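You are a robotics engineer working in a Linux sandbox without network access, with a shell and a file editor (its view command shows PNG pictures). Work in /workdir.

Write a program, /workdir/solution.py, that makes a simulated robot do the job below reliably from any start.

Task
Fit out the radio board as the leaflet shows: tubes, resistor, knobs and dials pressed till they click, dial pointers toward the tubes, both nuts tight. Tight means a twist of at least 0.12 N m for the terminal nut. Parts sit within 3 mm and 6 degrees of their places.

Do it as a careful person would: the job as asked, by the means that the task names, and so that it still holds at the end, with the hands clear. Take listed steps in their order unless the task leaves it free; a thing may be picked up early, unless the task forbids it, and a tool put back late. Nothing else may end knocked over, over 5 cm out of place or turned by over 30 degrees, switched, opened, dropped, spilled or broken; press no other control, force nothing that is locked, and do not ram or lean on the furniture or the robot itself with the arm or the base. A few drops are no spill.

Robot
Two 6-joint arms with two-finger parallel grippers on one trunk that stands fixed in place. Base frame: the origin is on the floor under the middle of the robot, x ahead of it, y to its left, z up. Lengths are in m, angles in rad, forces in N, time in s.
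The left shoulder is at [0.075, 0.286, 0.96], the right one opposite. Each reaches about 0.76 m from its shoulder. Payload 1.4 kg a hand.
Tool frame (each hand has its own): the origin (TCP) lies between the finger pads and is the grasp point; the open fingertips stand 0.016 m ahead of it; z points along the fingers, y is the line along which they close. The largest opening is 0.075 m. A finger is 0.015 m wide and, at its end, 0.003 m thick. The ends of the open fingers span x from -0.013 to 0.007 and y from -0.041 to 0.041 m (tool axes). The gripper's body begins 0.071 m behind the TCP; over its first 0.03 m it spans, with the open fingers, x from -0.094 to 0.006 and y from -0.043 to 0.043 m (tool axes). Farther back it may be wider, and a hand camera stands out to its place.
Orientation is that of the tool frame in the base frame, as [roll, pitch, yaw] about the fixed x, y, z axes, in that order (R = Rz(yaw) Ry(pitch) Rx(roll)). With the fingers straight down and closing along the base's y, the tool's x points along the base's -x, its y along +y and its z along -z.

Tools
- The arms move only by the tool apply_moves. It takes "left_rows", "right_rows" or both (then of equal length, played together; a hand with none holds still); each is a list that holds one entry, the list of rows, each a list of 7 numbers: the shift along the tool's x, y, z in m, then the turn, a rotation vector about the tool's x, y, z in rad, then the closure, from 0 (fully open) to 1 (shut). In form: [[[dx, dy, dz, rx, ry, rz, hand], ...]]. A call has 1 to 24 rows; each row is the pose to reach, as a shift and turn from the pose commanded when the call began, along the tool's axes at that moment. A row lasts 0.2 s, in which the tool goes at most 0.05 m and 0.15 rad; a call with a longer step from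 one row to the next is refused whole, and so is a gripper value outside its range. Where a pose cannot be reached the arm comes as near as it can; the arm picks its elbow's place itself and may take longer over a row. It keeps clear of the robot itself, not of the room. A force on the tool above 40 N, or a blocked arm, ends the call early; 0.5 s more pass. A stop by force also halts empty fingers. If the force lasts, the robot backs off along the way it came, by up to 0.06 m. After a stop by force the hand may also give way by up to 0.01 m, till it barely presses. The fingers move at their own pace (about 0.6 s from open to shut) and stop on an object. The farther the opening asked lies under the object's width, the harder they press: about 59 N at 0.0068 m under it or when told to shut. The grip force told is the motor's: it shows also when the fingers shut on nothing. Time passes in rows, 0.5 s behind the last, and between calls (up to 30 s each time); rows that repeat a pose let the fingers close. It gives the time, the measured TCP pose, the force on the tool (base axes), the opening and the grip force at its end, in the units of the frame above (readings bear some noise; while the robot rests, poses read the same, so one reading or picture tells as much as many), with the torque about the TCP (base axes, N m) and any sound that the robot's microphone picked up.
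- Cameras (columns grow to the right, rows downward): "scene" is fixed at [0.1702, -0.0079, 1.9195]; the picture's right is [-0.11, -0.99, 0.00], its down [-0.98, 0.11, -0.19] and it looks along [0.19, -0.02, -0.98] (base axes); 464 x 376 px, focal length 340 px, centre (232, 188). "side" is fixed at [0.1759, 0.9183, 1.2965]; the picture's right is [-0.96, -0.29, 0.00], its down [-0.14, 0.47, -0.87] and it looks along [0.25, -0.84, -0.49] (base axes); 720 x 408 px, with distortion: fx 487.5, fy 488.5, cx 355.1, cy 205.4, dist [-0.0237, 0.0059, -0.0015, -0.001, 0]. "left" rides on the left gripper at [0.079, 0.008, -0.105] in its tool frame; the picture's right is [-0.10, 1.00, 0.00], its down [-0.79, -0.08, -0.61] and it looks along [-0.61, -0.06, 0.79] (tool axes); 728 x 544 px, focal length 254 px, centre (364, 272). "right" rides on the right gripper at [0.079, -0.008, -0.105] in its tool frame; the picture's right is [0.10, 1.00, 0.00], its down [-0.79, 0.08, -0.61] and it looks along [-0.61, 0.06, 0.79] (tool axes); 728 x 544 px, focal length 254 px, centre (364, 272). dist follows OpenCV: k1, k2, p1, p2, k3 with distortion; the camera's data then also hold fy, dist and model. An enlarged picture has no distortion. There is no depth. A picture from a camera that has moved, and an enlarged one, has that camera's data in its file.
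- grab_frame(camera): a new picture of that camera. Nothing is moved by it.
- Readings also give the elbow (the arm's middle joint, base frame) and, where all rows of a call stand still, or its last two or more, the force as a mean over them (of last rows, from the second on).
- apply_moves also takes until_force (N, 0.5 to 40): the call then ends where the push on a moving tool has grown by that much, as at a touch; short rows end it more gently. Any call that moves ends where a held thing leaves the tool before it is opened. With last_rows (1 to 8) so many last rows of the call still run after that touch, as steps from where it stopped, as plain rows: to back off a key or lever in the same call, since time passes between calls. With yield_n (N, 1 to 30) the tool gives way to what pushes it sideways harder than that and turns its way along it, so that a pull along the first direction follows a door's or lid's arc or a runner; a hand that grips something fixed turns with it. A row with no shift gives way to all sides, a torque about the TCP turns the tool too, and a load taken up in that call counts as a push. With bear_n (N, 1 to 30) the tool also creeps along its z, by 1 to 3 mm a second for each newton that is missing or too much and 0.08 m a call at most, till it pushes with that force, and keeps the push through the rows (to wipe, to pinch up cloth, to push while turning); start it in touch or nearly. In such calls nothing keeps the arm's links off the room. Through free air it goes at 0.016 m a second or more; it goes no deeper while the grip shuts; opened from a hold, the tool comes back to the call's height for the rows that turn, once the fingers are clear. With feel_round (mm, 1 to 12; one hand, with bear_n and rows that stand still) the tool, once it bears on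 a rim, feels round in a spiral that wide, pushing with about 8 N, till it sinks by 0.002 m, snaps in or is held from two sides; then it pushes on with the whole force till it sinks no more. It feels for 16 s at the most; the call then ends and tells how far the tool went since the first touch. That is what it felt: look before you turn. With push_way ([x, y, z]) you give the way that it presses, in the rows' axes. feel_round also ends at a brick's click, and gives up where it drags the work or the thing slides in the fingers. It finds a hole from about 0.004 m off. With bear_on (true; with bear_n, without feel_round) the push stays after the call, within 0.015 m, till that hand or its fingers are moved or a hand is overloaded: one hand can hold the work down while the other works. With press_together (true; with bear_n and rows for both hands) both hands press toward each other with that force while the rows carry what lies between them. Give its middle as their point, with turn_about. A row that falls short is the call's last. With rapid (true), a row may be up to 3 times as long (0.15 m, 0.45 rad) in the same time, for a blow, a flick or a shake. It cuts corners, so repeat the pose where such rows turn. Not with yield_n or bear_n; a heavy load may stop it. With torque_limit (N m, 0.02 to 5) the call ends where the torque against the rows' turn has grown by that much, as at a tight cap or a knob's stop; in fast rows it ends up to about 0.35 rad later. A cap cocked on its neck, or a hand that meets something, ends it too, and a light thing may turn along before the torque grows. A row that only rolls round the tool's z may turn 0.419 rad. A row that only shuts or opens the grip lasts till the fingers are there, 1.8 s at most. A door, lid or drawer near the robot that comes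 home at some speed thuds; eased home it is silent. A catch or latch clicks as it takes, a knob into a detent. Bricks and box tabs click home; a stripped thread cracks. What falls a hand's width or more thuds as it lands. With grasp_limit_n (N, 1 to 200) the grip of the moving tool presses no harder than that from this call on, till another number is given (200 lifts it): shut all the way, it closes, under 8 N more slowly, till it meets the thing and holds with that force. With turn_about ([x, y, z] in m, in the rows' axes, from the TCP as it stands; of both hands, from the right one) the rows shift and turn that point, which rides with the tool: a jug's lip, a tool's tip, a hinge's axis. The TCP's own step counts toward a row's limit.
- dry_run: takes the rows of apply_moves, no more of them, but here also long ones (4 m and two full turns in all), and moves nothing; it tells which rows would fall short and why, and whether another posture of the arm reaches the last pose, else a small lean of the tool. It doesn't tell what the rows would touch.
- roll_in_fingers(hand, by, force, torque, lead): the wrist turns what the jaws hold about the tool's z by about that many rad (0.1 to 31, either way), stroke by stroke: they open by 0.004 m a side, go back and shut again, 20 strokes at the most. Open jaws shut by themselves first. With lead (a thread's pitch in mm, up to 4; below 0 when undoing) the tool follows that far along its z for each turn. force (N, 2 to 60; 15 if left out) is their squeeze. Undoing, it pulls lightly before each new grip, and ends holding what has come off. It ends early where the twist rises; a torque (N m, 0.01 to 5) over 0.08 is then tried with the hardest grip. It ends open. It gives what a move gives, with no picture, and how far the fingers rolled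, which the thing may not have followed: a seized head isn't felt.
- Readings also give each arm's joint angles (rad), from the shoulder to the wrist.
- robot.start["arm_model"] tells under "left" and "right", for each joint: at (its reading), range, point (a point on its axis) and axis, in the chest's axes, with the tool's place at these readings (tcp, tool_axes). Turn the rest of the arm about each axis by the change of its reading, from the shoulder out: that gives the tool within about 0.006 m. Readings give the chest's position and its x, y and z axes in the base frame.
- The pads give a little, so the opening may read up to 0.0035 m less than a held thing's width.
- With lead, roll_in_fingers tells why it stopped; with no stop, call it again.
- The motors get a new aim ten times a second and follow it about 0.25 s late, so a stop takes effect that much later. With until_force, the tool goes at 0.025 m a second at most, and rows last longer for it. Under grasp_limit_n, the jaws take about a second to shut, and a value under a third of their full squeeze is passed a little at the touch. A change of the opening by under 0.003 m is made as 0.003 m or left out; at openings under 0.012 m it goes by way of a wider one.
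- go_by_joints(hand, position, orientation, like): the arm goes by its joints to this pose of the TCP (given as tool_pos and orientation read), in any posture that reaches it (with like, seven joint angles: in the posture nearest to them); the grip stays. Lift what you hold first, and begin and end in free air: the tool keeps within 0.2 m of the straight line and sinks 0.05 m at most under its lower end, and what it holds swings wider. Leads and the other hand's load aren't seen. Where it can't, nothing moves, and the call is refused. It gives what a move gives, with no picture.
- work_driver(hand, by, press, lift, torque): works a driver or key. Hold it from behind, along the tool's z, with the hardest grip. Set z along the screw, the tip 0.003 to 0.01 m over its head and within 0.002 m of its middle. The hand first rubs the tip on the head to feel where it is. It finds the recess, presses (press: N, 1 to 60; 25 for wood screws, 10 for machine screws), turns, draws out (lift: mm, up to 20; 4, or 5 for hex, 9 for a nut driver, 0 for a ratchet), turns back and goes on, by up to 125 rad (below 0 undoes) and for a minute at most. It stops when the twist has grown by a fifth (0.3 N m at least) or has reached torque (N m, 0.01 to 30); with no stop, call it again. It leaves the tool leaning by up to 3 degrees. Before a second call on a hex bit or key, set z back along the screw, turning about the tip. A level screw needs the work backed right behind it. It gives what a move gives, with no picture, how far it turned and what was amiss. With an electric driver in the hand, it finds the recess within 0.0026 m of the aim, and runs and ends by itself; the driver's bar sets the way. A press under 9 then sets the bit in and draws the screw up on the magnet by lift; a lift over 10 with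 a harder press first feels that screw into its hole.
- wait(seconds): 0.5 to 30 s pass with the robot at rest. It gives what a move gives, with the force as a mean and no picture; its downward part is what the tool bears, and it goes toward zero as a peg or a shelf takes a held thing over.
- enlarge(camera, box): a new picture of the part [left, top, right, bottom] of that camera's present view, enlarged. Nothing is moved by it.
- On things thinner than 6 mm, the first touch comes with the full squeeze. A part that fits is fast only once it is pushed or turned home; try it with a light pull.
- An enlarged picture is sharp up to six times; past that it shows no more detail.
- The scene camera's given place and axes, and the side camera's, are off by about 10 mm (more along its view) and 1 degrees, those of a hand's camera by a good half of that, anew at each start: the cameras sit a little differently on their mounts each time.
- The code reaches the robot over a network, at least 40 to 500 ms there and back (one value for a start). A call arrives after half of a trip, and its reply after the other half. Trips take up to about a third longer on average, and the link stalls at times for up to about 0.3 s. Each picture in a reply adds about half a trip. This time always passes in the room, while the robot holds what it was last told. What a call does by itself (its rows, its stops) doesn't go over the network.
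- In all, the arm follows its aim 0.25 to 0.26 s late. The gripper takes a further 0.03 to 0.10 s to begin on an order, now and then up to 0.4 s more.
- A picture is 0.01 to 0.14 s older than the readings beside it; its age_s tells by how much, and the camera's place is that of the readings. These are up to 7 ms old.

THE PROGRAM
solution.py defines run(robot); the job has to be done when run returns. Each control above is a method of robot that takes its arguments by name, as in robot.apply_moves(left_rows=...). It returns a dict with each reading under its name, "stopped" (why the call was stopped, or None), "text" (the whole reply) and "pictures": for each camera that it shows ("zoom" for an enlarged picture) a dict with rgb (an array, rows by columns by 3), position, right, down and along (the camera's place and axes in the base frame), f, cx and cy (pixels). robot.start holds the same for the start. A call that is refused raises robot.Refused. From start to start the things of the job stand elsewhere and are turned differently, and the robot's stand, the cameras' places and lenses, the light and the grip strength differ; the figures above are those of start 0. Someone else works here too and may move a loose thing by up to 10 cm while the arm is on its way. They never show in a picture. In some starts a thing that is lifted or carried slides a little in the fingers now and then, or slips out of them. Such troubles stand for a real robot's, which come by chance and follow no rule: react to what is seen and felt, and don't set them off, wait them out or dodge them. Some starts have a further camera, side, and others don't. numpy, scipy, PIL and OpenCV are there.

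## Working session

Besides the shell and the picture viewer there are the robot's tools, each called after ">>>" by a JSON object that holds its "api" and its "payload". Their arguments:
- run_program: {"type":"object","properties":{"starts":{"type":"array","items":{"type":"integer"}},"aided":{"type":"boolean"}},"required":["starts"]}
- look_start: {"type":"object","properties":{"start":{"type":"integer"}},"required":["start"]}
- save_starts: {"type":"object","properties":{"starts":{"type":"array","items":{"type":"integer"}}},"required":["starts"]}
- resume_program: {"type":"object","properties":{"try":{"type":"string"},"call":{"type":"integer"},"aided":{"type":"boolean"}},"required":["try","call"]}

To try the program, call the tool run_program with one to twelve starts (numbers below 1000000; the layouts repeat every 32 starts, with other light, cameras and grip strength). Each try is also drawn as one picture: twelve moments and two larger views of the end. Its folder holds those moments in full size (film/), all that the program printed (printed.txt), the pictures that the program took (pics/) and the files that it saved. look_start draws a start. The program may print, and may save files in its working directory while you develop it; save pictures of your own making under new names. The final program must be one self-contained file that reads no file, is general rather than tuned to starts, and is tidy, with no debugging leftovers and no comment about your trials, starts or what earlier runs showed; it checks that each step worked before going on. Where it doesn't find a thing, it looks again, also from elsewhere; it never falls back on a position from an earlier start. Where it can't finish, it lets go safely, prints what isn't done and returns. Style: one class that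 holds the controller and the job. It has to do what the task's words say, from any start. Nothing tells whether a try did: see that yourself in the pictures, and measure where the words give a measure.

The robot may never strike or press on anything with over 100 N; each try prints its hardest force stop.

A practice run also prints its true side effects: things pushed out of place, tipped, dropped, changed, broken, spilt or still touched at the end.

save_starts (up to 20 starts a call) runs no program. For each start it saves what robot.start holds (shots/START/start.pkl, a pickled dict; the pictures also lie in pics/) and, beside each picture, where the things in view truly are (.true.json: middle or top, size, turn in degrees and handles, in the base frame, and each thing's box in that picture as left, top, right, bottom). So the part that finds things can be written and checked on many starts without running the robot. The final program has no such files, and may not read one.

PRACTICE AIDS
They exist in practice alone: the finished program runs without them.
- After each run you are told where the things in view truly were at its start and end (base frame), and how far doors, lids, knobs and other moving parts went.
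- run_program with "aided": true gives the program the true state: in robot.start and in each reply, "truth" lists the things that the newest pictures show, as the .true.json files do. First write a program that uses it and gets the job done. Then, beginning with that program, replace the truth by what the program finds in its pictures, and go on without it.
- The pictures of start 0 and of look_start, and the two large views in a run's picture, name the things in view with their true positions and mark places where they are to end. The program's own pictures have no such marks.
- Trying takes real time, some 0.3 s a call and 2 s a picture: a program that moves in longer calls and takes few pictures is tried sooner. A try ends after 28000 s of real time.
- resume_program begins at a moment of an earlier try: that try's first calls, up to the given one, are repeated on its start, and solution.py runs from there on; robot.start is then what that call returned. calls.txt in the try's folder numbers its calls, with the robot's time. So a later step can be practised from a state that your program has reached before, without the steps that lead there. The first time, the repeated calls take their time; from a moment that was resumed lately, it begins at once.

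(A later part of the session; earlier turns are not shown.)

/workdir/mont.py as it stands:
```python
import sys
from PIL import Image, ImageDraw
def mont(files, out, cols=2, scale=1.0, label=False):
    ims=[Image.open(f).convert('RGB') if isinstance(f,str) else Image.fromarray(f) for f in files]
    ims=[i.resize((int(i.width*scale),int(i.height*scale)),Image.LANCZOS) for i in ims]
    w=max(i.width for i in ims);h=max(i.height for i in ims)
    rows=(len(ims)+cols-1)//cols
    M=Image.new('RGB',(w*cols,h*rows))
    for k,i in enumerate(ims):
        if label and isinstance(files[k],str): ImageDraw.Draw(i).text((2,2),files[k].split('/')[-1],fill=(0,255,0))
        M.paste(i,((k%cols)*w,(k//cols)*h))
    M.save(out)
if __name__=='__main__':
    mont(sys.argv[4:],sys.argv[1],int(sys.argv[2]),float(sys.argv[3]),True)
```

View /workdir/tmp/a.png

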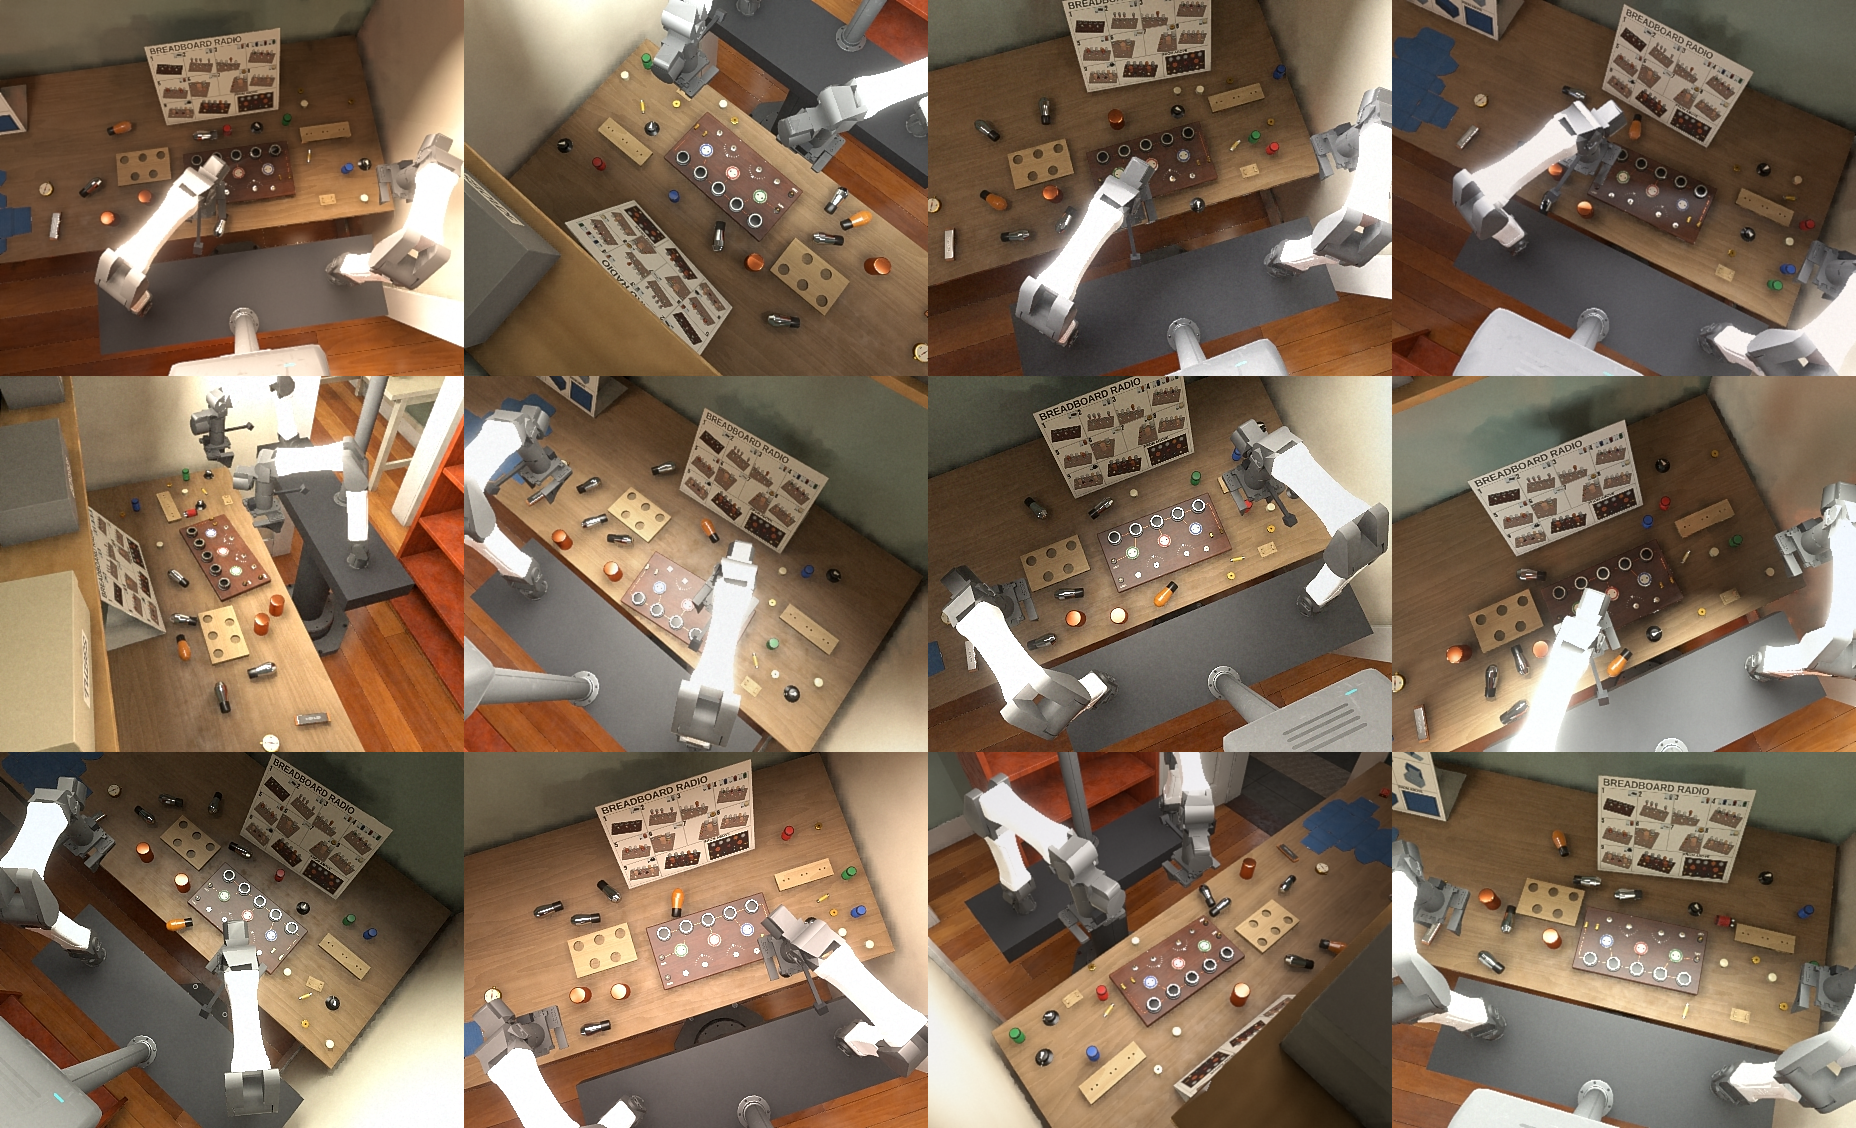

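```bash
cd /workdir; cat > truth.py <<'EOF'
import json,glob
def things(i):
    T=[]
    for f in glob.glob(f'/workdir/shots/{i}/pics/*.true.json'):
        for t in json.load(open(f))['things']:
            if not any(u['name']==t['name'] and u['centre']==t['centre'] for u in T): T.append(t)
    return T
EOF
python3 - <<'EOF'
from truth import things
import numpy as np
import collections
S=collections.defaultdict(list)
for i in range(20):
    T=things(i)
    b=[t for t in T if t['name']=='radio board'][0]
    print(i,len(T),b['centre'],b['yaw'],b['size'],b['foot_top_z'], [t['name'] for t in T if t['name'] not in ('radio board','green coil','red coil','blue coil','copper shield can','silvered amplifier tube','amber detector tube','tuning dial','rheostat knob','terminal nut')])
    for t in T: S[t['name']].append(t)
for n,v in S.items():
    c=np.array([t['centre'] for t in v])
    print(n,len(v),c.min(0),c.max(0),set(tuple(t['size']) for t in v),set(t['tilt'] for t in v), set(k for t in v for k in t))
import cv2
im=np.full((900,1400,3),255,np.uint8)
col={'radio board':(0,0,0),'green coil':(0,200,0),'red coil':(0,0,255),'blue coil':(255,0,0),'copper shield can':(0,100,200),'silvered amplifier tube':(128,128,128),'amber detector tube':(0,160,255),'tuning dial':(0,0,0),'rheostat knob':(200,200,0),'terminal nut':(200,0,200)}
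P=lambda x,y:(int(700-y*1000),int(880-x*1000))
for n,v in S.items():
    for t in v:
        x,y,_=t['centre']
        if n=='radio board':
            a=np.radians(t['yaw']);R=np.array([[np.cos(a),-np.sin(a)],[np.sin(a),np.cos(a)]])
            pts=np.array([P(*(R@np.array(q)+[x,y])) for q in [(.19,.1),(.19,-.1),(-.19,-.1),(-.19,.1)]])
            cv2.polylines(im,[pts],True,(0,0,0),1)
        else: cv2.circle(im,P(x,y),7,col.get(n,(0,255,255)),-1)
for y in(.3,-.3): cv2.circle(im,P(.06,y),10,(0,0,0),2)
for x in np.arange(0,.9,.1): cv2.putText(im,f'{x:.1f}',P(x,.69),0,.5,(0,0,0))
for y in np.arange(-.6,.7,.1): cv2.putText(im,f'{y:.1f}',P(0,y),0,.5,(0,0,0))
cv2.imwrite('tmp/a.png',im)
EOF
```

```text
0 16 [0.435, -0.05, 0.762] -90.0 [0.38, 0.2, 0.044] [0.74, 0.784] []
1 16 [0.471, -0.017, 0.762] -92.0 [0.38, 0.2, 0.044] [0.74, 0.784] []
2 16 [0.454, -0.053, 0.762] -90.0 [0.38, 0.2, 0.044] [0.74, 0.784] []
3 16 [0.387, 0.015, 0.762] -90.0 [0.38, 0.2, 0.044] [0.74, 0.784] []
4 16 [0.46, 0.048, 0.762] -80.0 [0.38, 0.2, 0.044] [0.74, 0.784] []
5 16 [0.317, -0.054, 0.762] 97.0 [0.38, 0.2, 0.044] [0.74, 0.784] []
6 16 [0.395, -0.006, 0.762] -91.0 [0.38, 0.2, 0.044] [0.74, 0.784] []
7 16 [0.403, -0.031, 0.762] -90.0 [0.38, 0.2, 0.044] [0.74, 0.784] []
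8 16 [0.485, 0.05, 0.762] -90.0 [0.38, 0.2, 0.044] [0.74, 0.784] []
9 16 [0.435, -0.05, 0.762] -90.0 [0.38, 0.2, 0.044] [0.74, 0.784] []
10 16 [0.481, -0.045, 0.762] -94.0 [0.38, 0.2, 0.044] [0.74, 0.784] []
11 16 [0.376, -0.024, 0.762] 91.0 [0.38, 0.2, 0.044] [0.74, 0.784] []
12 16 [0.485, -0.05, 0.762] -90.0 [0.38, 0.2, 0.044] [0.74, 0.784] []
13 16 [0.534, 0.033, 0.762] -89.0 [0.38, 0.2, 0.044] [0.74, 0.784] []
14 16 [0.528, 0.069, 0.762] -88.0 [0.38, 0.2, 0.044] [0.74, 0.784] []
15 16 [0.385, -0.15, 0.762] -90.0 [0.38, 0.2, 0.044] [0.74, 0.784] []
16 16 [0.311, 0.008, 0.762] -92.0 [0.38, 0.2, 0.044] [0.74, 0.784] []
17 16 [0.385, 0.05, 0.762] -90.0 [0.38, 0.2, 0.044] [0.74, 0.784] []
18 16 [0.435, 0.0, 0.762] -90.0 [0.38, 0.2, 0.044] [0.74, 0.784] []
19 16 [0.479, -0.007, 0.762] -91.0 [0.38, 0.2, 0.044] [0.74, 0.784] []
radio board 20 [ 0.311 -0.15   0.762] [0.534 0.069 0.762] {(0.38, 0.2, 0.044)} {0} {'box', 'yaw', 'centre', 'size', 'tilt', 'name', 'foot_top_z'}
green coil 20 [ 0.283 -0.572  0.768] [ 0.737 -0.17   0.768] {(0.03, 0.03, 0.056)} {0} {'box', 'yaw', 'centre', 'size', 'tilt', 'name', 'foot_top_z'}
red coil 20 [ 0.374 -0.469  0.755] [0.705 0.061 0.768] {(0.03, 0.03, 0.056)} {0, 90} {'box', 'yaw', 'centre', 'size', 'tilt', 'name', 'foot_top_z'}
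blue coil 20 [ 0.334 -0.544  0.768] [0.731 0.004 0.768] {(0.03, 0.03, 0.056)} {0} {'box', 'yaw', 'centre', 'size', 'tilt', 'name', 'foot_top_z'}
copper shield can 40 [ 0.222 -0.019  0.773] [0.793 0.469 0.773] {(0.049, 0.049, 0.066)} {0} {'box', 'yaw', 'centre', 'size', 'tilt', 'name', 'foot_top_z'}
silvered amplifier tube 80 [0.202 0.02  0.757] [0.781 0.588 0.79 ] {(0.038, 0.038, 0.09)} {0, 80, 86, 87} {'box', 'yaw', 'centre', 'size', 'tilt', 'name', 'foot_top_z'}
amber detector tube 20 [ 0.212 -0.084  0.758] [0.764 0.45  0.758] {(0.038, 0.038, 0.09)} {86} {'box', 'yaw', 'centre', 'size', 'tilt', 'name', 'foot_top_z'}
tuning dial 40 [ 0.246 -0.508  0.752] [0.734 0.011 0.752] {(0.048, 0.048, 0.024)} {0} {'box', 'yaw', 'centre', 'size', 'tilt', 'name', 'foot_top_z'}
rheostat knob 40 [ 0.218 -0.597  0.75 ] [0.797 0.045 0.75 ] {(0.025, 0.025, 0.02)} {0} {'box', 'yaw', 'centre', 'size', 'tilt', 'name', 'foot_top_z'}
terminal nut 20 [ 0.219 -0.532  0.746] [ 0.791 -0.121  0.746] {(0.023, 0.023, 0.013)} {0} {'box', 'yaw', 'centre', 'size', 'tilt', 'name', 'foot_top_z'}
```

View /workdir/tmp/a.png

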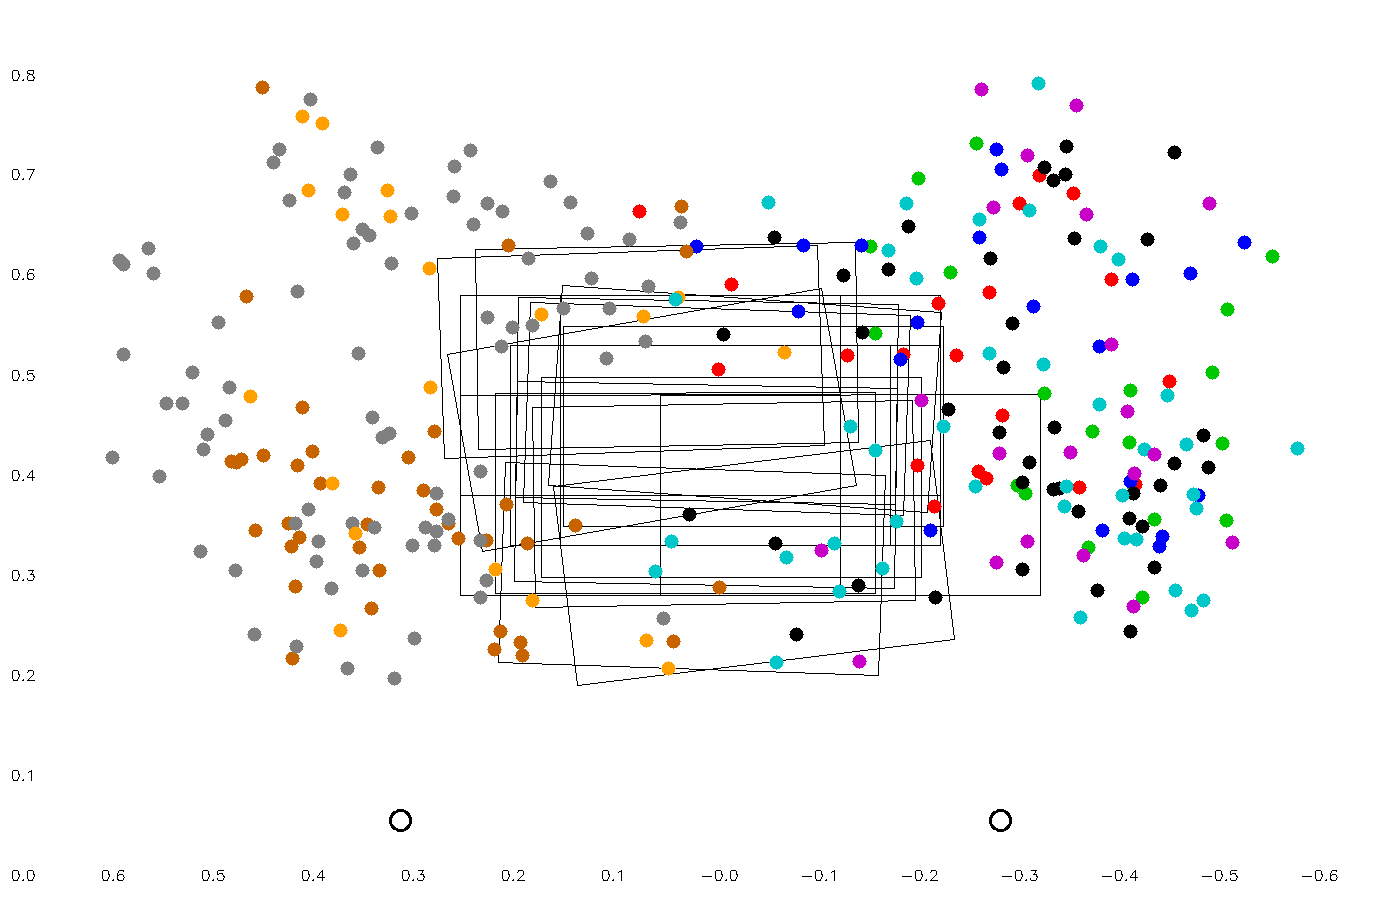

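```bash
cd /workdir; python3 - <<'EOF'
import pickle,numpy as np
from truth import things
from scipy.spatial.transform import Rotation as Rot
np.set_printoptions(precision=4,suppress=True,linewidth=150)
for i in (0,5):
  s=pickle.load(open(f'shots/{i}/start.pkl','rb'))
  for h in('left','right'):
    m=s['arm_model'][h]
    P=np.array(m['point']);A=np.array(m['axis']);q=np.array(m['at'])
    # go to q0 = [0,0,0,pi/2,0,pi/2,0]
    q0=np.array([0,0,0,0,0,np.pi/2,0])
    R=np.eye(3);t=np.zeros(3);out=[]
    for k in range(7):
        if k==2: continue
        p=R@P[k]+t;a=R@A[k];a/=np.linalg.norm(a)
        out.append(np.r_[p,a])
        D=Rot.from_rotvec(a*(q0[k]-q[k])).as_matrix()
        R=D@R;t=D@(t-p)+p
    print(i,h);print(np.array(out));print(R@m['tcp']+t);print((R@np.array(m['tool_axes']).T).T)
for i in range(20):
    o=[]
    for t in things(i):
        x,y,z=t['centre'];r=min(np.hypot(x-.06,y-.3),np.hypot(x-.06,y+.3))
        if r>0.655 or t['tilt'] not in (0,86,87) or ('tube' in t['name'] and t['tilt']==0): o.append(f"{t['name'].split()[-1]} {x} {y} {z} r={r:.3f} t={t['tilt']}")
    print(i,o)
EOF
cat > solution.py <<'EOF'
import numpy as np, time
def run(robot):
    t=time.time()
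    r = robot.apply_moves(left_rows=[[[0,0,-0.02,0,0,0,0],[0,0,-0.04,0,0,0,0]]])
    print(time.time()-t, r["text"], list(r["pictures"]), list(r))
    t=time.time()
    r = robot.go_by_joints(hand="left", position=[0.3,0.3,1.0], orientation=[np.pi,0,np.pi])
    print(time.time()-t, r["text"], list(r["pictures"]))
    t=time.time()
    r = robot.dry_run(left_rows=[[[-0.5,0,0.1,0,0,0,0]]])
    print(time.time()-t, r["text"], list(r))
    t=time.time()
    r = robot.grab_frame(camera="left")
    print(time.time()-t, r["text"], list(r))
    t=time.time()
    r = robot.enlarge(camera="left", box=[300,200,421,291])
    print(time.time()-t, r["text"], list(r))
    t=time.time()
    r = robot.wait(seconds=0.5)
    print(time.time()-t, list(r))
    print([a for a in dir(robot) if not a.startswith('_')])
EOF
```

```text
0 left
[[ 0.06    0.3    -0.0409  0.      0.     -1.    ]
 [ 0.08    0.3    -0.     -0.      1.      0.    ]
 [ 0.08    0.3     0.264  -0.      1.      0.    ]
 [ 0.0201  0.3     0.509  -0.      1.     -0.    ]
 [-0.0194  0.3     0.5829 -1.     -0.     -0.    ]
 [ 0.0201  0.3     0.6183  0.     -0.     -1.    ]]
[0.0641 0.3    0.7492]
[[ 1.      0.      0.    ]
 [-0.      1.     -0.0001]
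 [-0.      0.      1.    ]]
0 right
[[ 0.06   -0.3    -0.0409  0.      0.      1.    ]
 [ 0.08   -0.3     0.      0.      1.      0.    ]
 [ 0.08   -0.3     0.264   0.      1.     -0.    ]
 [ 0.02   -0.3     0.5089  0.      1.     -0.    ]
 [-0.0195 -0.3     0.583   1.     -0.     -0.    ]
 [ 0.02   -0.3     0.6183 -0.0001  0.0001  1.    ]]
[ 0.0641 -0.2999  0.7492]
[[ 1.     -0.0001  0.    ]
 [ 0.0001  1.0001 -0.0001]
 [-0.0001  0.0001  1.    ]]
5 left
[[ 0.06    0.3    -0.0409  0.      0.     -1.    ]
 [ 0.08    0.3     0.      0.0001  1.      0.    ]
 [ 0.08    0.2999  0.2641  0.0001  1.      0.    ]
 [ 0.02    0.3     0.5091  0.0001  1.      0.    ]
 [-0.0195  0.3     0.5831 -1.      0.0001 -0.0001]
 [ 0.0199  0.3     0.6184  0.0001 -0.0001 -1.    ]]
[0.0639 0.3    0.7494]
[[ 1.     -0.0001  0.0001]
 [ 0.0001  1.     -0.0001]
 [-0.0001  0.0001  1.    ]]
5 right
[[ 0.06   -0.3    -0.0409  0.      0.      1.    ]
 [ 0.08   -0.3     0.     -0.0001  1.      0.    ]
 [ 0.08   -0.3     0.264  -0.0001  1.     -0.    ]
 [ 0.0199 -0.3     0.509  -0.0001  1.      0.    ]
 [-0.0197 -0.3     0.583   1.      0.0001  0.0001]
 [ 0.0199 -0.3     0.6183 -0.0001 -0.0001  1.    ]]
[ 0.0639 -0.3     0.7493]
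[[ 1.      0.0002  0.    ]
 [-0.0002  1.      0.0001]
 [-0.0001 -0.0001  1.    ]]
0 ['nut 0.725 -0.327 0.746 r=0.666 t=0']
1 ['dial 0.728 -0.474 0.752 r=0.690 t=0']
2 ['tube 0.73 0.23 0.758 r=0.674 t=86', 'tube 0.718 0.427 0.758 r=0.670 t=86']
3 ['tube 0.463 0.328 0.79 r=0.404 t=0', 'tube 0.202 0.306 0.757 r=0.142 t=80']
4 ['coil 0.526 -0.203 0.755 r=0.476 t=90', 'coil 0.731 -0.296 0.768 r=0.671 t=0', 'knob 0.678 -0.068 0.75 r=0.660 t=0', 'nut 0.791 -0.281 0.746 r=0.731 t=0']
5 []
6 []
7 []
8 ['tube 0.731 0.421 0.758 r=0.682 t=86']
9 []
10 ['can 0.674 0.019 0.773 r=0.675 t=0', 'tube 0.757 0.378 0.758 r=0.701 t=86', 'tube 0.714 0.246 0.758 r=0.656 t=86']
11 ['coil 0.525 -0.256 0.755 r=0.467 t=90']
12 ['tube 0.658 0.02 0.758 r=0.660 t=86', 'tube 0.764 0.398 0.758 r=0.711 t=86', 'knob 0.797 -0.338 0.75 r=0.738 t=0']
13 ['tube 0.699 0.15 0.758 r=0.656 t=86', 'tube 0.781 0.39 0.758 r=0.727 t=86']
14 ['coil 0.737 -0.276 0.768 r=0.677 t=0', 'can 0.793 0.438 0.773 r=0.746 t=0', 'tube 0.733 0.323 0.758 r=0.673 t=86', 'dial 0.734 -0.366 0.752 r=0.677 t=0']
15 []
16 []
17 []
18 []
19 ['nut 0.775 -0.376 0.746 r=0.719 t=0']
```

>>> {"api": "run_program", "payload": {"starts": [0]}}

```text
start 0: the program ran to its end; ended at 6 s after 6 calls; force stops 0; side effects: none; picture: runs/004_start0/film.png
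truly, at the start (base frame, m): radio board middle [0.435, -0.05, 0.762], turned -90.0 degrees; green coil middle [0.608, -0.25, 0.768], turned -116.0 degrees; red coil middle [0.596, -0.031, 0.768], turned 5.0 degrees; blue coil middle [0.399, -0.43, 0.768], turned -20.0 degrees; copper shield can middle [0.334, 0.409, 0.773], turned -88.0 degrees; copper shield can middle [0.39, 0.277, 0.773], turned -152.0 degrees; silvered amplifier tube middle [0.594, 0.052, 0.758], turned -160.0 degrees; silvered amplifier tube middle [0.3, 0.214, 0.758], turned -92.0 degrees; silvered amplifier tube middle [0.46, 0.475, 0.758], turned 54.0 degrees; amber detector tube middle [0.666, 0.358, 0.758], turned 30.0 degrees; silvered amplifier tube middle [0.262, 0.037, 0.758], turned -97.0 degrees; tuning dial middle [0.605, -0.143, 0.752], turned 125.0 degrees; tuning dial middle [0.413, -0.508, 0.752], turned 104.0 degrees; rheostat knob middle [0.67, -0.329, 0.75], turned -115.0 degrees; rheostat knob middle [0.29, -0.475, 0.75], turned -32.0 degrees; terminal nut middle [0.725, -0.327, 0.746], turned -146.0 degrees
truly, at the end (base frame, m): radio board middle [0.435, -0.05, 0.762], turned -90.0 degrees; green coil middle [0.608, -0.25, 0.768], turned -116.0 degrees; red coil middle [0.596, -0.031, 0.768], turned 5.0 degrees; blue coil middle [0.399, -0.43, 0.768], turned -20.0 degrees; copper shield can middle [0.334, 0.409, 0.773], turned -88.0 degrees; copper shield can middle [0.39, 0.277, 0.773], turned -152.0 degrees; silvered amplifier tube middle [0.594, 0.052, 0.758], turned -160.0 degrees; silvered amplifier tube middle [0.3, 0.214, 0.758], turned -92.0 degrees; silvered amplifier tube middle [0.46, 0.475, 0.758], turned 54.0 degrees; amber detector tube middle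 [0.666, 0.358, 0.758], turned 30.0 degrees; silvered amplifier tube middle [0.262, 0.037, 0.758], turned -97.0 degrees; tuning dial middle [0.605, -0.143, 0.752], turned 125.0 degrees; tuning dial middle [0.413, -0.508, 0.752], turned 104.0 degrees; rheostat knob middle [0.67, -0.329, 0.75], turned -115.0 degrees; rheostat knob middle [0.29, -0.475, 0.75], turned -32.0 degrees; terminal nut middle [0.725, -0.327, 0.746], turned -146.0 degrees
 [-3.124, -0.005, 3.14]
right_wrist_force: [0.4, 0.3, -0.2]
right_ft_torque: [-0.02, 0.0, -0.02]
right_width: 0.075
right_gripper_force: 0.2
right_joint angles: [-0.656, 0.073, 0.0, 1.817, 1.244, 1.588, -0.654]
right_elbow: [0.0911, -0.3238, 1.223]
left joints allow a turn about the tool's z of: [2.967, -1.222]
chest position: [0.0002, -0.0, 0.96]
chest axes: [[1.0, 0.0, 0.0], [0.0, 1.0, 0.0], [0.0, 0.0, 1.0]] [] ['stopped', 'text', 'time_s', 'left_tool_pos', 'left_orientation', 'left_wrist_force', 'left_ft_torque', 'left_width', 'left_gripper_force', 'left_joint angles', 'left_elbow', 'right_tool_pos', 'right_orientation', 'right_wrist_force', 'right_ft_torque', 'right_width', 'right_gripper_force', 'right_joint angles', 'right_elbow', "left joints allow a turn about the tool's z of", 'chest position', 'chest axes', 'pictures']
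0.9295306205749512 time_s: 2.9
left_tool_pos: [0.3011, 0.3014, 0.9996]
left_orientation: [3.136, 0.002, 3.141]
left_wrist_force: [0.4, -1.1, -0.4]
left_ft_torque: [0.07, -0.03, 0.1]
left_width: 0.075
left_gripper_force: 0.2
left_joint angles: [-0.002, 0.051, 0.0, 1.696, 1.395, 1.576, 0.0]
left_elbow: [0.093, 0.2999, 1.224]
right_tool_pos: [0.2461, -0.4803, 0.9634]
right_orientation: [-3.124, -0.005, -3.142]
right_wrist_force: [0.1, 0.3, -0.1]
right_ft_torque: [-0.01, 0.02, -0.01]
right_width: 0.075
right_gripper_force: 0.0
right_joint angles: [-0.654, 0.073, 0.0, 1.817, 1.244, 1.588, -0.654]
right_elbow: [0.0911, -0.3238, 1.223]
chest position: [0.0002, -0.0, 0.96]
chest axes: [[1.0, 0.0001, 0.0], [-0.0001, 1.0, 0.0], [0.0, 0.0, 1.0]] []
0.35326576232910156 left hand would fall short: row 1 (row 1: joint 4 at its end (1 is at the shoulder); short by 0.346 m and 0.0 rad; no clear posture reaches the last pose from here) ['stopped', 'text', 'left hand would fall short', 'pictures']
0.9228248596191406 taken ['stopped', 'text', 'taken', 'pictures']
0.831831693649292 5.98 times; it has an f, cx and cy of its own ['stopped', 'text', '5.98 times; it has an f, cx and cy of its own', 'pictures']
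0.8722286224365234 ['stopped', 'text', 'time_s', 'left_tool_pos', 'left_orientation', 'left_wrist_force', 'left_mean force', 'left_ft_torque', 'left_width', 'left_gripper_force', 'left_joint angles', 'left_elbow', 'right_tool_pos', 'right_orientation', 'right_wrist_force', 'right_mean force', 'right_ft_torque', 'right_width', 'right_gripper_force', 'right_joint angles', 'right_elbow', 'chest position', 'chest axes', 'pictures']
['Refused', 'start']
```

```bash
cd /workdir; head -22 runs/004_start0/printed.txt; cat runs/004_start0/calls.txt; ls runs/004_start0/pics
```

```text
0.7751495838165283 time_s: 1.2
left_tool_pos: [0.2629, 0.0674, 1.0052]
left_orientation: [-3.131, -0.002, 3.138]
left_wrist_force: [-2.6, 1.9, -2.1]
left_ft_torque: [-0.03, -0.05, -0.03]
left_width: 0.075
left_gripper_force: 0.2
left_joint angles: [0.752, 0.258, 0.0, 1.433, 1.445, 1.562, 0.749]
left_elbow: [0.1239, 0.24, 1.2151]
right_tool_pos: [0.246, -0.4805, 0.9634]
right_orientation: [-3.124, -0.005, 3.14]
right_wrist_force: [0.4, 0.3, -0.2]
right_ft_torque: [-0.02, 0.0, -0.02]
right_width: 0.075
right_gripper_force: 0.2
right_joint angles: [-0.656, 0.073, 0.0, 1.817, 1.244, 1.588, -0.654]
right_elbow: [0.0911, -0.3238, 1.223]
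left joints allow a turn about the tool's z of: [2.967, -1.222]
chest position: [0.0002, -0.0, 0.96]
chest axes: [[1.0, 0.0, 0.0], [0.0, 1.0, 0.0], [0.0, 0.0, 1.0]] [] ['stopped', 'text', 'time_s', 'left_tool_pos', 'left_orientation', 'left_wrist_force', 'left_ft_torque', 'left_width', 'left_gripper_force', 'left_joint angles', 'left_elbow', 'right_tool_pos', 'right_orientation', 'right_wrist_force', 'right_ft_torque', 'right_width', 'right_gripper_force', 'right_joint angles', 'right_elbow', "left joints allow a turn about the tool's z of", 'chest position', 'chest axes', 'pictures']
0.9295306205749512 time_s: 2.9
left_tool_pos: [0.3011, 0.3014, 0.9996]
1 1.2 s apply_moves
2 2.9 s go_by_joints
3 3.4 s dry_run
4 3.9 s grab_frame
5 4.5 s enlarge
6 6.1 s wait
000_left.json
000_left.png
000_right.json
000_right.png
000_scene.json
000_scene.png
000_side.json
000_side.png
004_left.json
004_left.png
005_zoom.json
005_zoom.png
```

```bash
mkdir -p /workdir/dev && cd /workdir/dev && cat > kin.py <<'EOF'
import numpy as np, cv2, pickle, time
from scipy.spatial.transform import Rotation
np.set_printoptions(precision=4,suppress=True,linewidth=170)
BASE={'left':np.array([0.06,0.3,0.96]),'right':np.array([0.06,-0.3,0.96])}
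def rx(a): c,s=np.cos(a),np.sin(a); return np.array([[1,0,0],[0,c,-s],[0,s,c]])
def ry(a): c,s=np.cos(a),np.sin(a); return np.array([[c,0,s],[0,1,0],[-s,0,c]])
def rz(a): c,s=np.cos(a),np.sin(a); return np.array([[c,-s,0],[s,c,0],[0,0,1]])
def canon(h,q):
    s=-1 if h=='left' else 1
    return np.array([s*q[0],q[1],q[3],q[4],s*(q[5]-np.pi/2),s*q[6]])
def fk(h,a):
    R=rz(a[0]);p=BASE[h]+R@[.02,0,0]
    R=R@ry(a[1]);p=p+R@[0,0,.264]
    R=R@ry(a[2]);p=p+R@[-.06,0,.245]
    R=R@ry(a[3]);p=p+R@[0,0,.074]
    R=R@rx(a[4])@rz(a[5]);p=p+R@[.044,0,.1663]
    return p,R
L1=.264;L2=np.hypot(.06,.245);DEL=np.arctan2(.06,.245)
def ik(h,p,R):
    W=p-R@[.044,0,.1663]-BASE[h]
    a1=np.arctan2(W[1],W[0]);Q=rz(-a1)@R
    a5=-np.arcsin(Q[1,2]);pit=np.arctan2(Q[0,2],Q[2,2])%(2*np.pi)
    a6=np.arctan2(Q[1,0],Q[1,1])
    r=np.hypot(W[0],W[1])-.02-.074*np.sin(pit);z=W[2]-.074*np.cos(pit)
    d=np.hypot(r,z);c=(d*d-L1*L1-L2*L2)/(2*L1*L2)
    if abs(c)>1: return None
    e=np.arccos(c);a2=np.arctan2(r,z)-np.arctan2(L2*np.sin(e),L1+L2*c);a3=e+DEL
    return np.array([a1,a2,a3,pit-a2-a3,a5,a6])
def tool(az,tilt=0.,roll=0.):
    return rz(az)@ry(np.pi-tilt)@rz(roll)
def pose(r,h):
    return np.array(r[h+'_tool_pos']),Rotation.from_euler('xyz',r[h+'_orientation']).as_matrix()
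def camR(c): return np.array([c['right'],c['down'],c['along']]).T
def proj(c,P):
    X=(np.asarray(P)-c['position'])@camR(c)
    return X[...,:2]/X[...,2:]*c['f']+[c['cx'],c['cy']]
EOF
cat > exp.py <<'EOF'
class X:
    def __init__(s,robot):
        s.r=robot;s.st=robot.start;s.log=[]
    def go(s,h,p,R):
        try:
            s.st=s.r.go_by_joints(hand=h,position=[float(v) for v in p],orientation=Rotation.from_matrix(R).as_euler('xyz').tolist())
            s.log.append(dict(kind='go',h=h,p=np.array(p),R=R,st=s.rd()))
            return True
        except s.r.Refused as e:
            print('refused',h,p,e);return False
    def rd(s): return {k:v for k,v in s.st.items() if k not in('pictures','text')}
    def frame(s,h,tag=''):
        c=s.r.grab_frame(camera=h)['pictures'][h]
        s.log.append(dict(kind='pic',h=h,tag=tag,c=c,st=s.rd()));return c
    def zoom(s,h,c,P,k=6,tag=''):
        u,v=proj(c,P);H,W=c['rgb'].shape[:2];w,hh=W/k,H/k
        l=float(np.clip(u-w/2,0,W-w));t=float(np.clip(v-hh/2,0,H-hh))
        z=s.r.enlarge(camera=h,box=[l,t,l+w,t+hh])['pictures']['zoom']
        s.log.append(dict(kind='zoom',h=h,tag=tag,c=z,st=s.rd()));return z
    def save(s): pickle.dump(s.log,open('log.pkl','wb'))
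EOF
cat > e1.py <<'EOF'
def run(robot):
    x=X(robot)
    x.go('right',[.3,-.4,.95],tool(0))
    x.go('left',[.3,.35,.95],tool(0))
    c=x.frame('scene')
    x.zoom('scene',c,[.435,-.05,.76],3)
    for P in ([.435,.05,.76],[.435,-.15,.76]): x.zoom('scene',c,P,6)
    x.go('left',[.40,.05,.86],tool(-.3))
    c=x.frame('left')
    for P,k in (([.36,.11,.77],6),([.41,.11,.77],6),([.36,.05,.77],5),([.36,0,.77],4),([.435,.05,.77],4),([.3,.214,.758],2.5),([.262,.037,.758],2),([.39,.277,.773],3)): x.zoom('left',c,P,k)
    x.go('left',[.3,.35,.95],tool(0))
    x.go('right',[.40,-.2,.86],tool(0))
    c=x.frame('right')
    for P,k in (([.39,-.2,.77],4),([.435,-.15,.77],5),([.5,-.19,.78],5),([.36,-.15,.77],5),([.399,-.43,.768],4),([.605,-.143,.752],6),([.608,-.25,.768],6)): x.zoom('right',c,P,k)
    x.go('right',[.36,-.42,.85],tool(0))
    c=x.frame('right')
    for P,k in (([.399,-.43,.768],3),([.413,-.508,.752],4),([.29,-.475,.75],4),([.475,-.32,.745],6)): x.zoom('right',c,P,k)
    c=x.frame('scene')
    x.zoom('scene',c,[.45,-.4,.76],3)
    x.save()
EOF
cat > mk.sh <<'EOF'
#!/bin/bash
cd /workdir/dev; cat "$@" > ../solution.py
EOF
chmod +x mk.sh; ./mk.sh kin.py exp.py e1.py
```

```text
(no output)
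```

>>> {"api": "run_program", "payload": {"starts": [0]}}

```text
start 0: the program ran to its end; ended at 27 s after 34 calls; force stops 0; side effects: none; picture: runs/005_start0/film.png
truly, at the start (base frame, m): radio board middle [0.435, -0.05, 0.762], turned -90.0 degrees; green coil middle [0.608, -0.25, 0.768], turned -116.0 degrees; red coil middle [0.596, -0.031, 0.768], turned 5.0 degrees; blue coil middle [0.399, -0.43, 0.768], turned -20.0 degrees; copper shield can middle [0.334, 0.409, 0.773], turned -88.0 degrees; copper shield can middle [0.39, 0.277, 0.773], turned -152.0 degrees; silvered amplifier tube middle [0.594, 0.052, 0.758], turned -160.0 degrees; silvered amplifier tube middle [0.3, 0.214, 0.758], turned -92.0 degrees; silvered amplifier tube middle [0.46, 0.475, 0.758], turned 54.0 degrees; amber detector tube middle [0.666, 0.358, 0.758], turned 30.0 degrees; silvered amplifier tube middle [0.262, 0.037, 0.758], turned -97.0 degrees; tuning dial middle [0.605, -0.143, 0.752], turned 125.0 degrees; tuning dial middle [0.413, -0.508, 0.752], turned 104.0 degrees; rheostat knob middle [0.67, -0.329, 0.75], turned -115.0 degrees; rheostat knob middle [0.29, -0.475, 0.75], turned -32.0 degrees; terminal nut middle [0.725, -0.327, 0.746], turned -146.0 degrees
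truly, at the end (base frame, m): radio board middle [0.435, -0.05, 0.762], turned -90.0 degrees; green coil middle [0.608, -0.25, 0.768], turned -116.0 degrees; red coil middle [0.596, -0.031, 0.768], turned 5.0 degrees; blue coil middle [0.399, -0.43, 0.768], turned -20.0 degrees; copper shield can middle [0.334, 0.409, 0.773], turned -88.0 degrees; copper shield can middle [0.39, 0.277, 0.773], turned -152.0 degrees; silvered amplifier tube middle [0.594, 0.052, 0.758], turned -160.0 degrees; silvered amplifier tube middle [0.3, 0.214, 0.758], turned -92.0 degrees; silvered amplifier tube middle [0.46, 0.475, 0.758], turned 54.0 degrees; amber detector tube middle [0.666, 0.358, 0.758], turned 30.0 degrees; silvered amplifier tube middle [0.262, 0.037, 0.758], turned -97.0 degrees; tuning dial middle [0.605, -0.143, 0.752], turned 125.0 degrees; tuning dial middle [0.413, -0.508, 0.752], turned 104.0 degrees; rheostat knob middle [0.67, -0.329, 0.75], turned -115.0 degrees; rheostat knob middle [0.29, -0.475, 0.75], turned -32.0 degrees; terminal nut middle [0.725, -0.327, 0.746], turned -146.0 degrees
```

```bash
cd /workdir; ls runs/005_start0 runs/005_start0/pics | grep -v json | tr '\n' ' '; P=runs/005_start0/pics; python3 mont.py tmp/a.png 3 0.85 $(ls $P/*.png | sed -n 9,17p)
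```

```text
runs/005_start0: calls.txt film film.png log.pkl pics printed.txt solution.py  runs/005_start0/pics: 000_left.png 000_right.png 000_scene.png 000_side.png 003_scene.png 004_zoom.png 005_zoom.png 006_zoom.png 008_left.png 009_zoom.png 010_zoom.png 012_zoom.png 013_zoom.png 014_zoom.png 015_zoom.png 016_zoom.png 017_zoom.png 021_right.png 022_zoom.png 023_zoom.png 024_zoom.png 025_zoom.png 026_zoom.png 028_zoom.png 029_zoom.png 031_right.png 032_zoom.png 033_zoom.png 034_zoom.png 036_zoom.png 037_scene.png 038_zoom.png 
```

View /workdir/tmp/a.png

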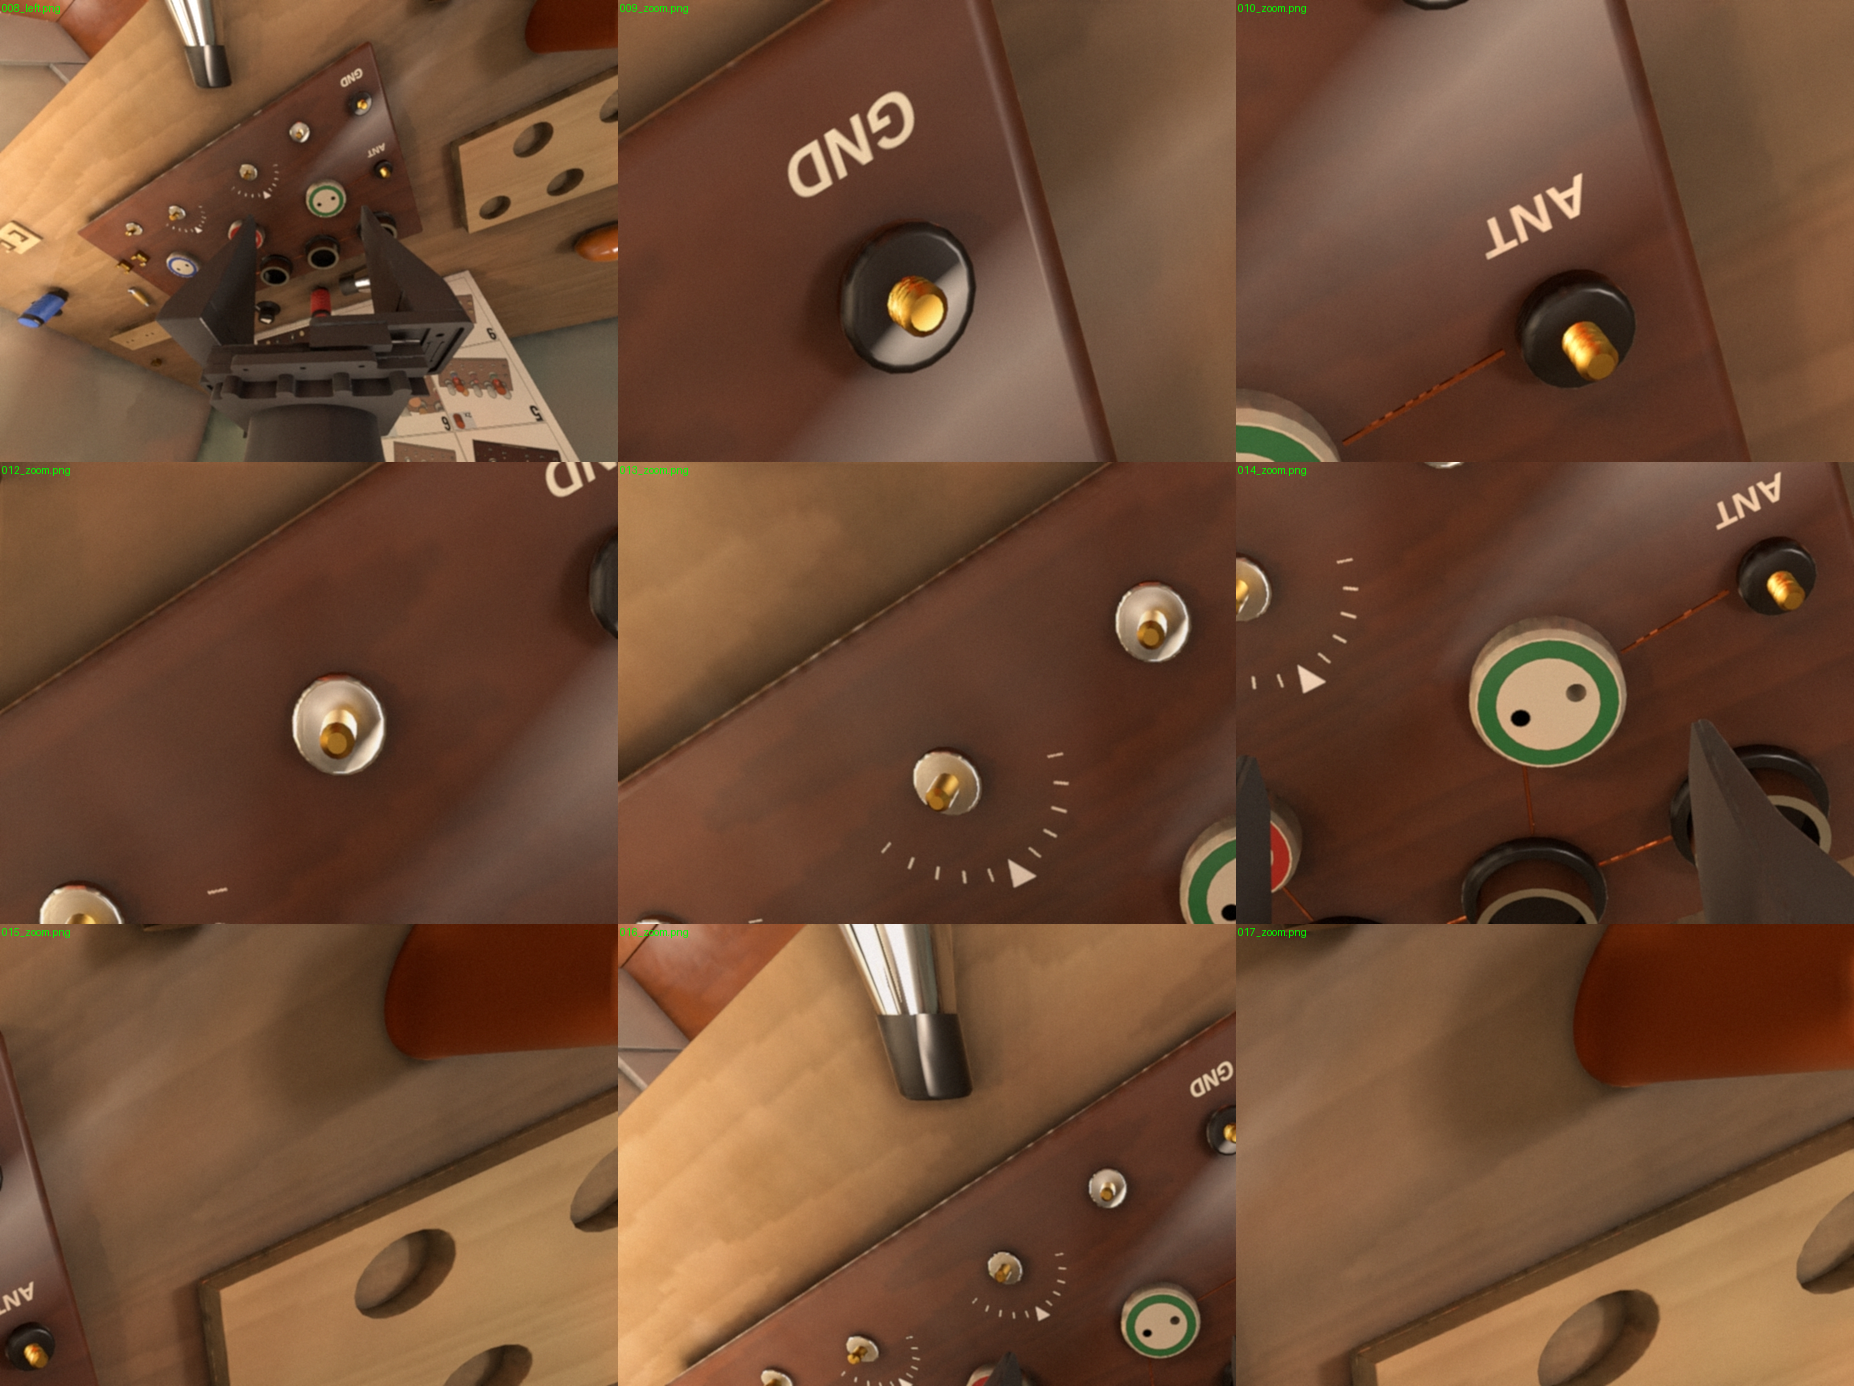

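```bash
cd /workdir; P=runs/005_start0/pics; python3 mont.py tmp/a.png 3 0.8 $P/022_zoom.png $P/023_zoom.png $P/024_zoom.png $P/026_zoom.png $P/028_zoom.png $P/032_zoom.png $P/033_zoom.png $P/034_zoom.png $P/036_zoom.png;  python3 mont.py tmp/b.png 2 1.3 $P/004_zoom.png $P/038_zoom.png
```

```text
(no output)
```

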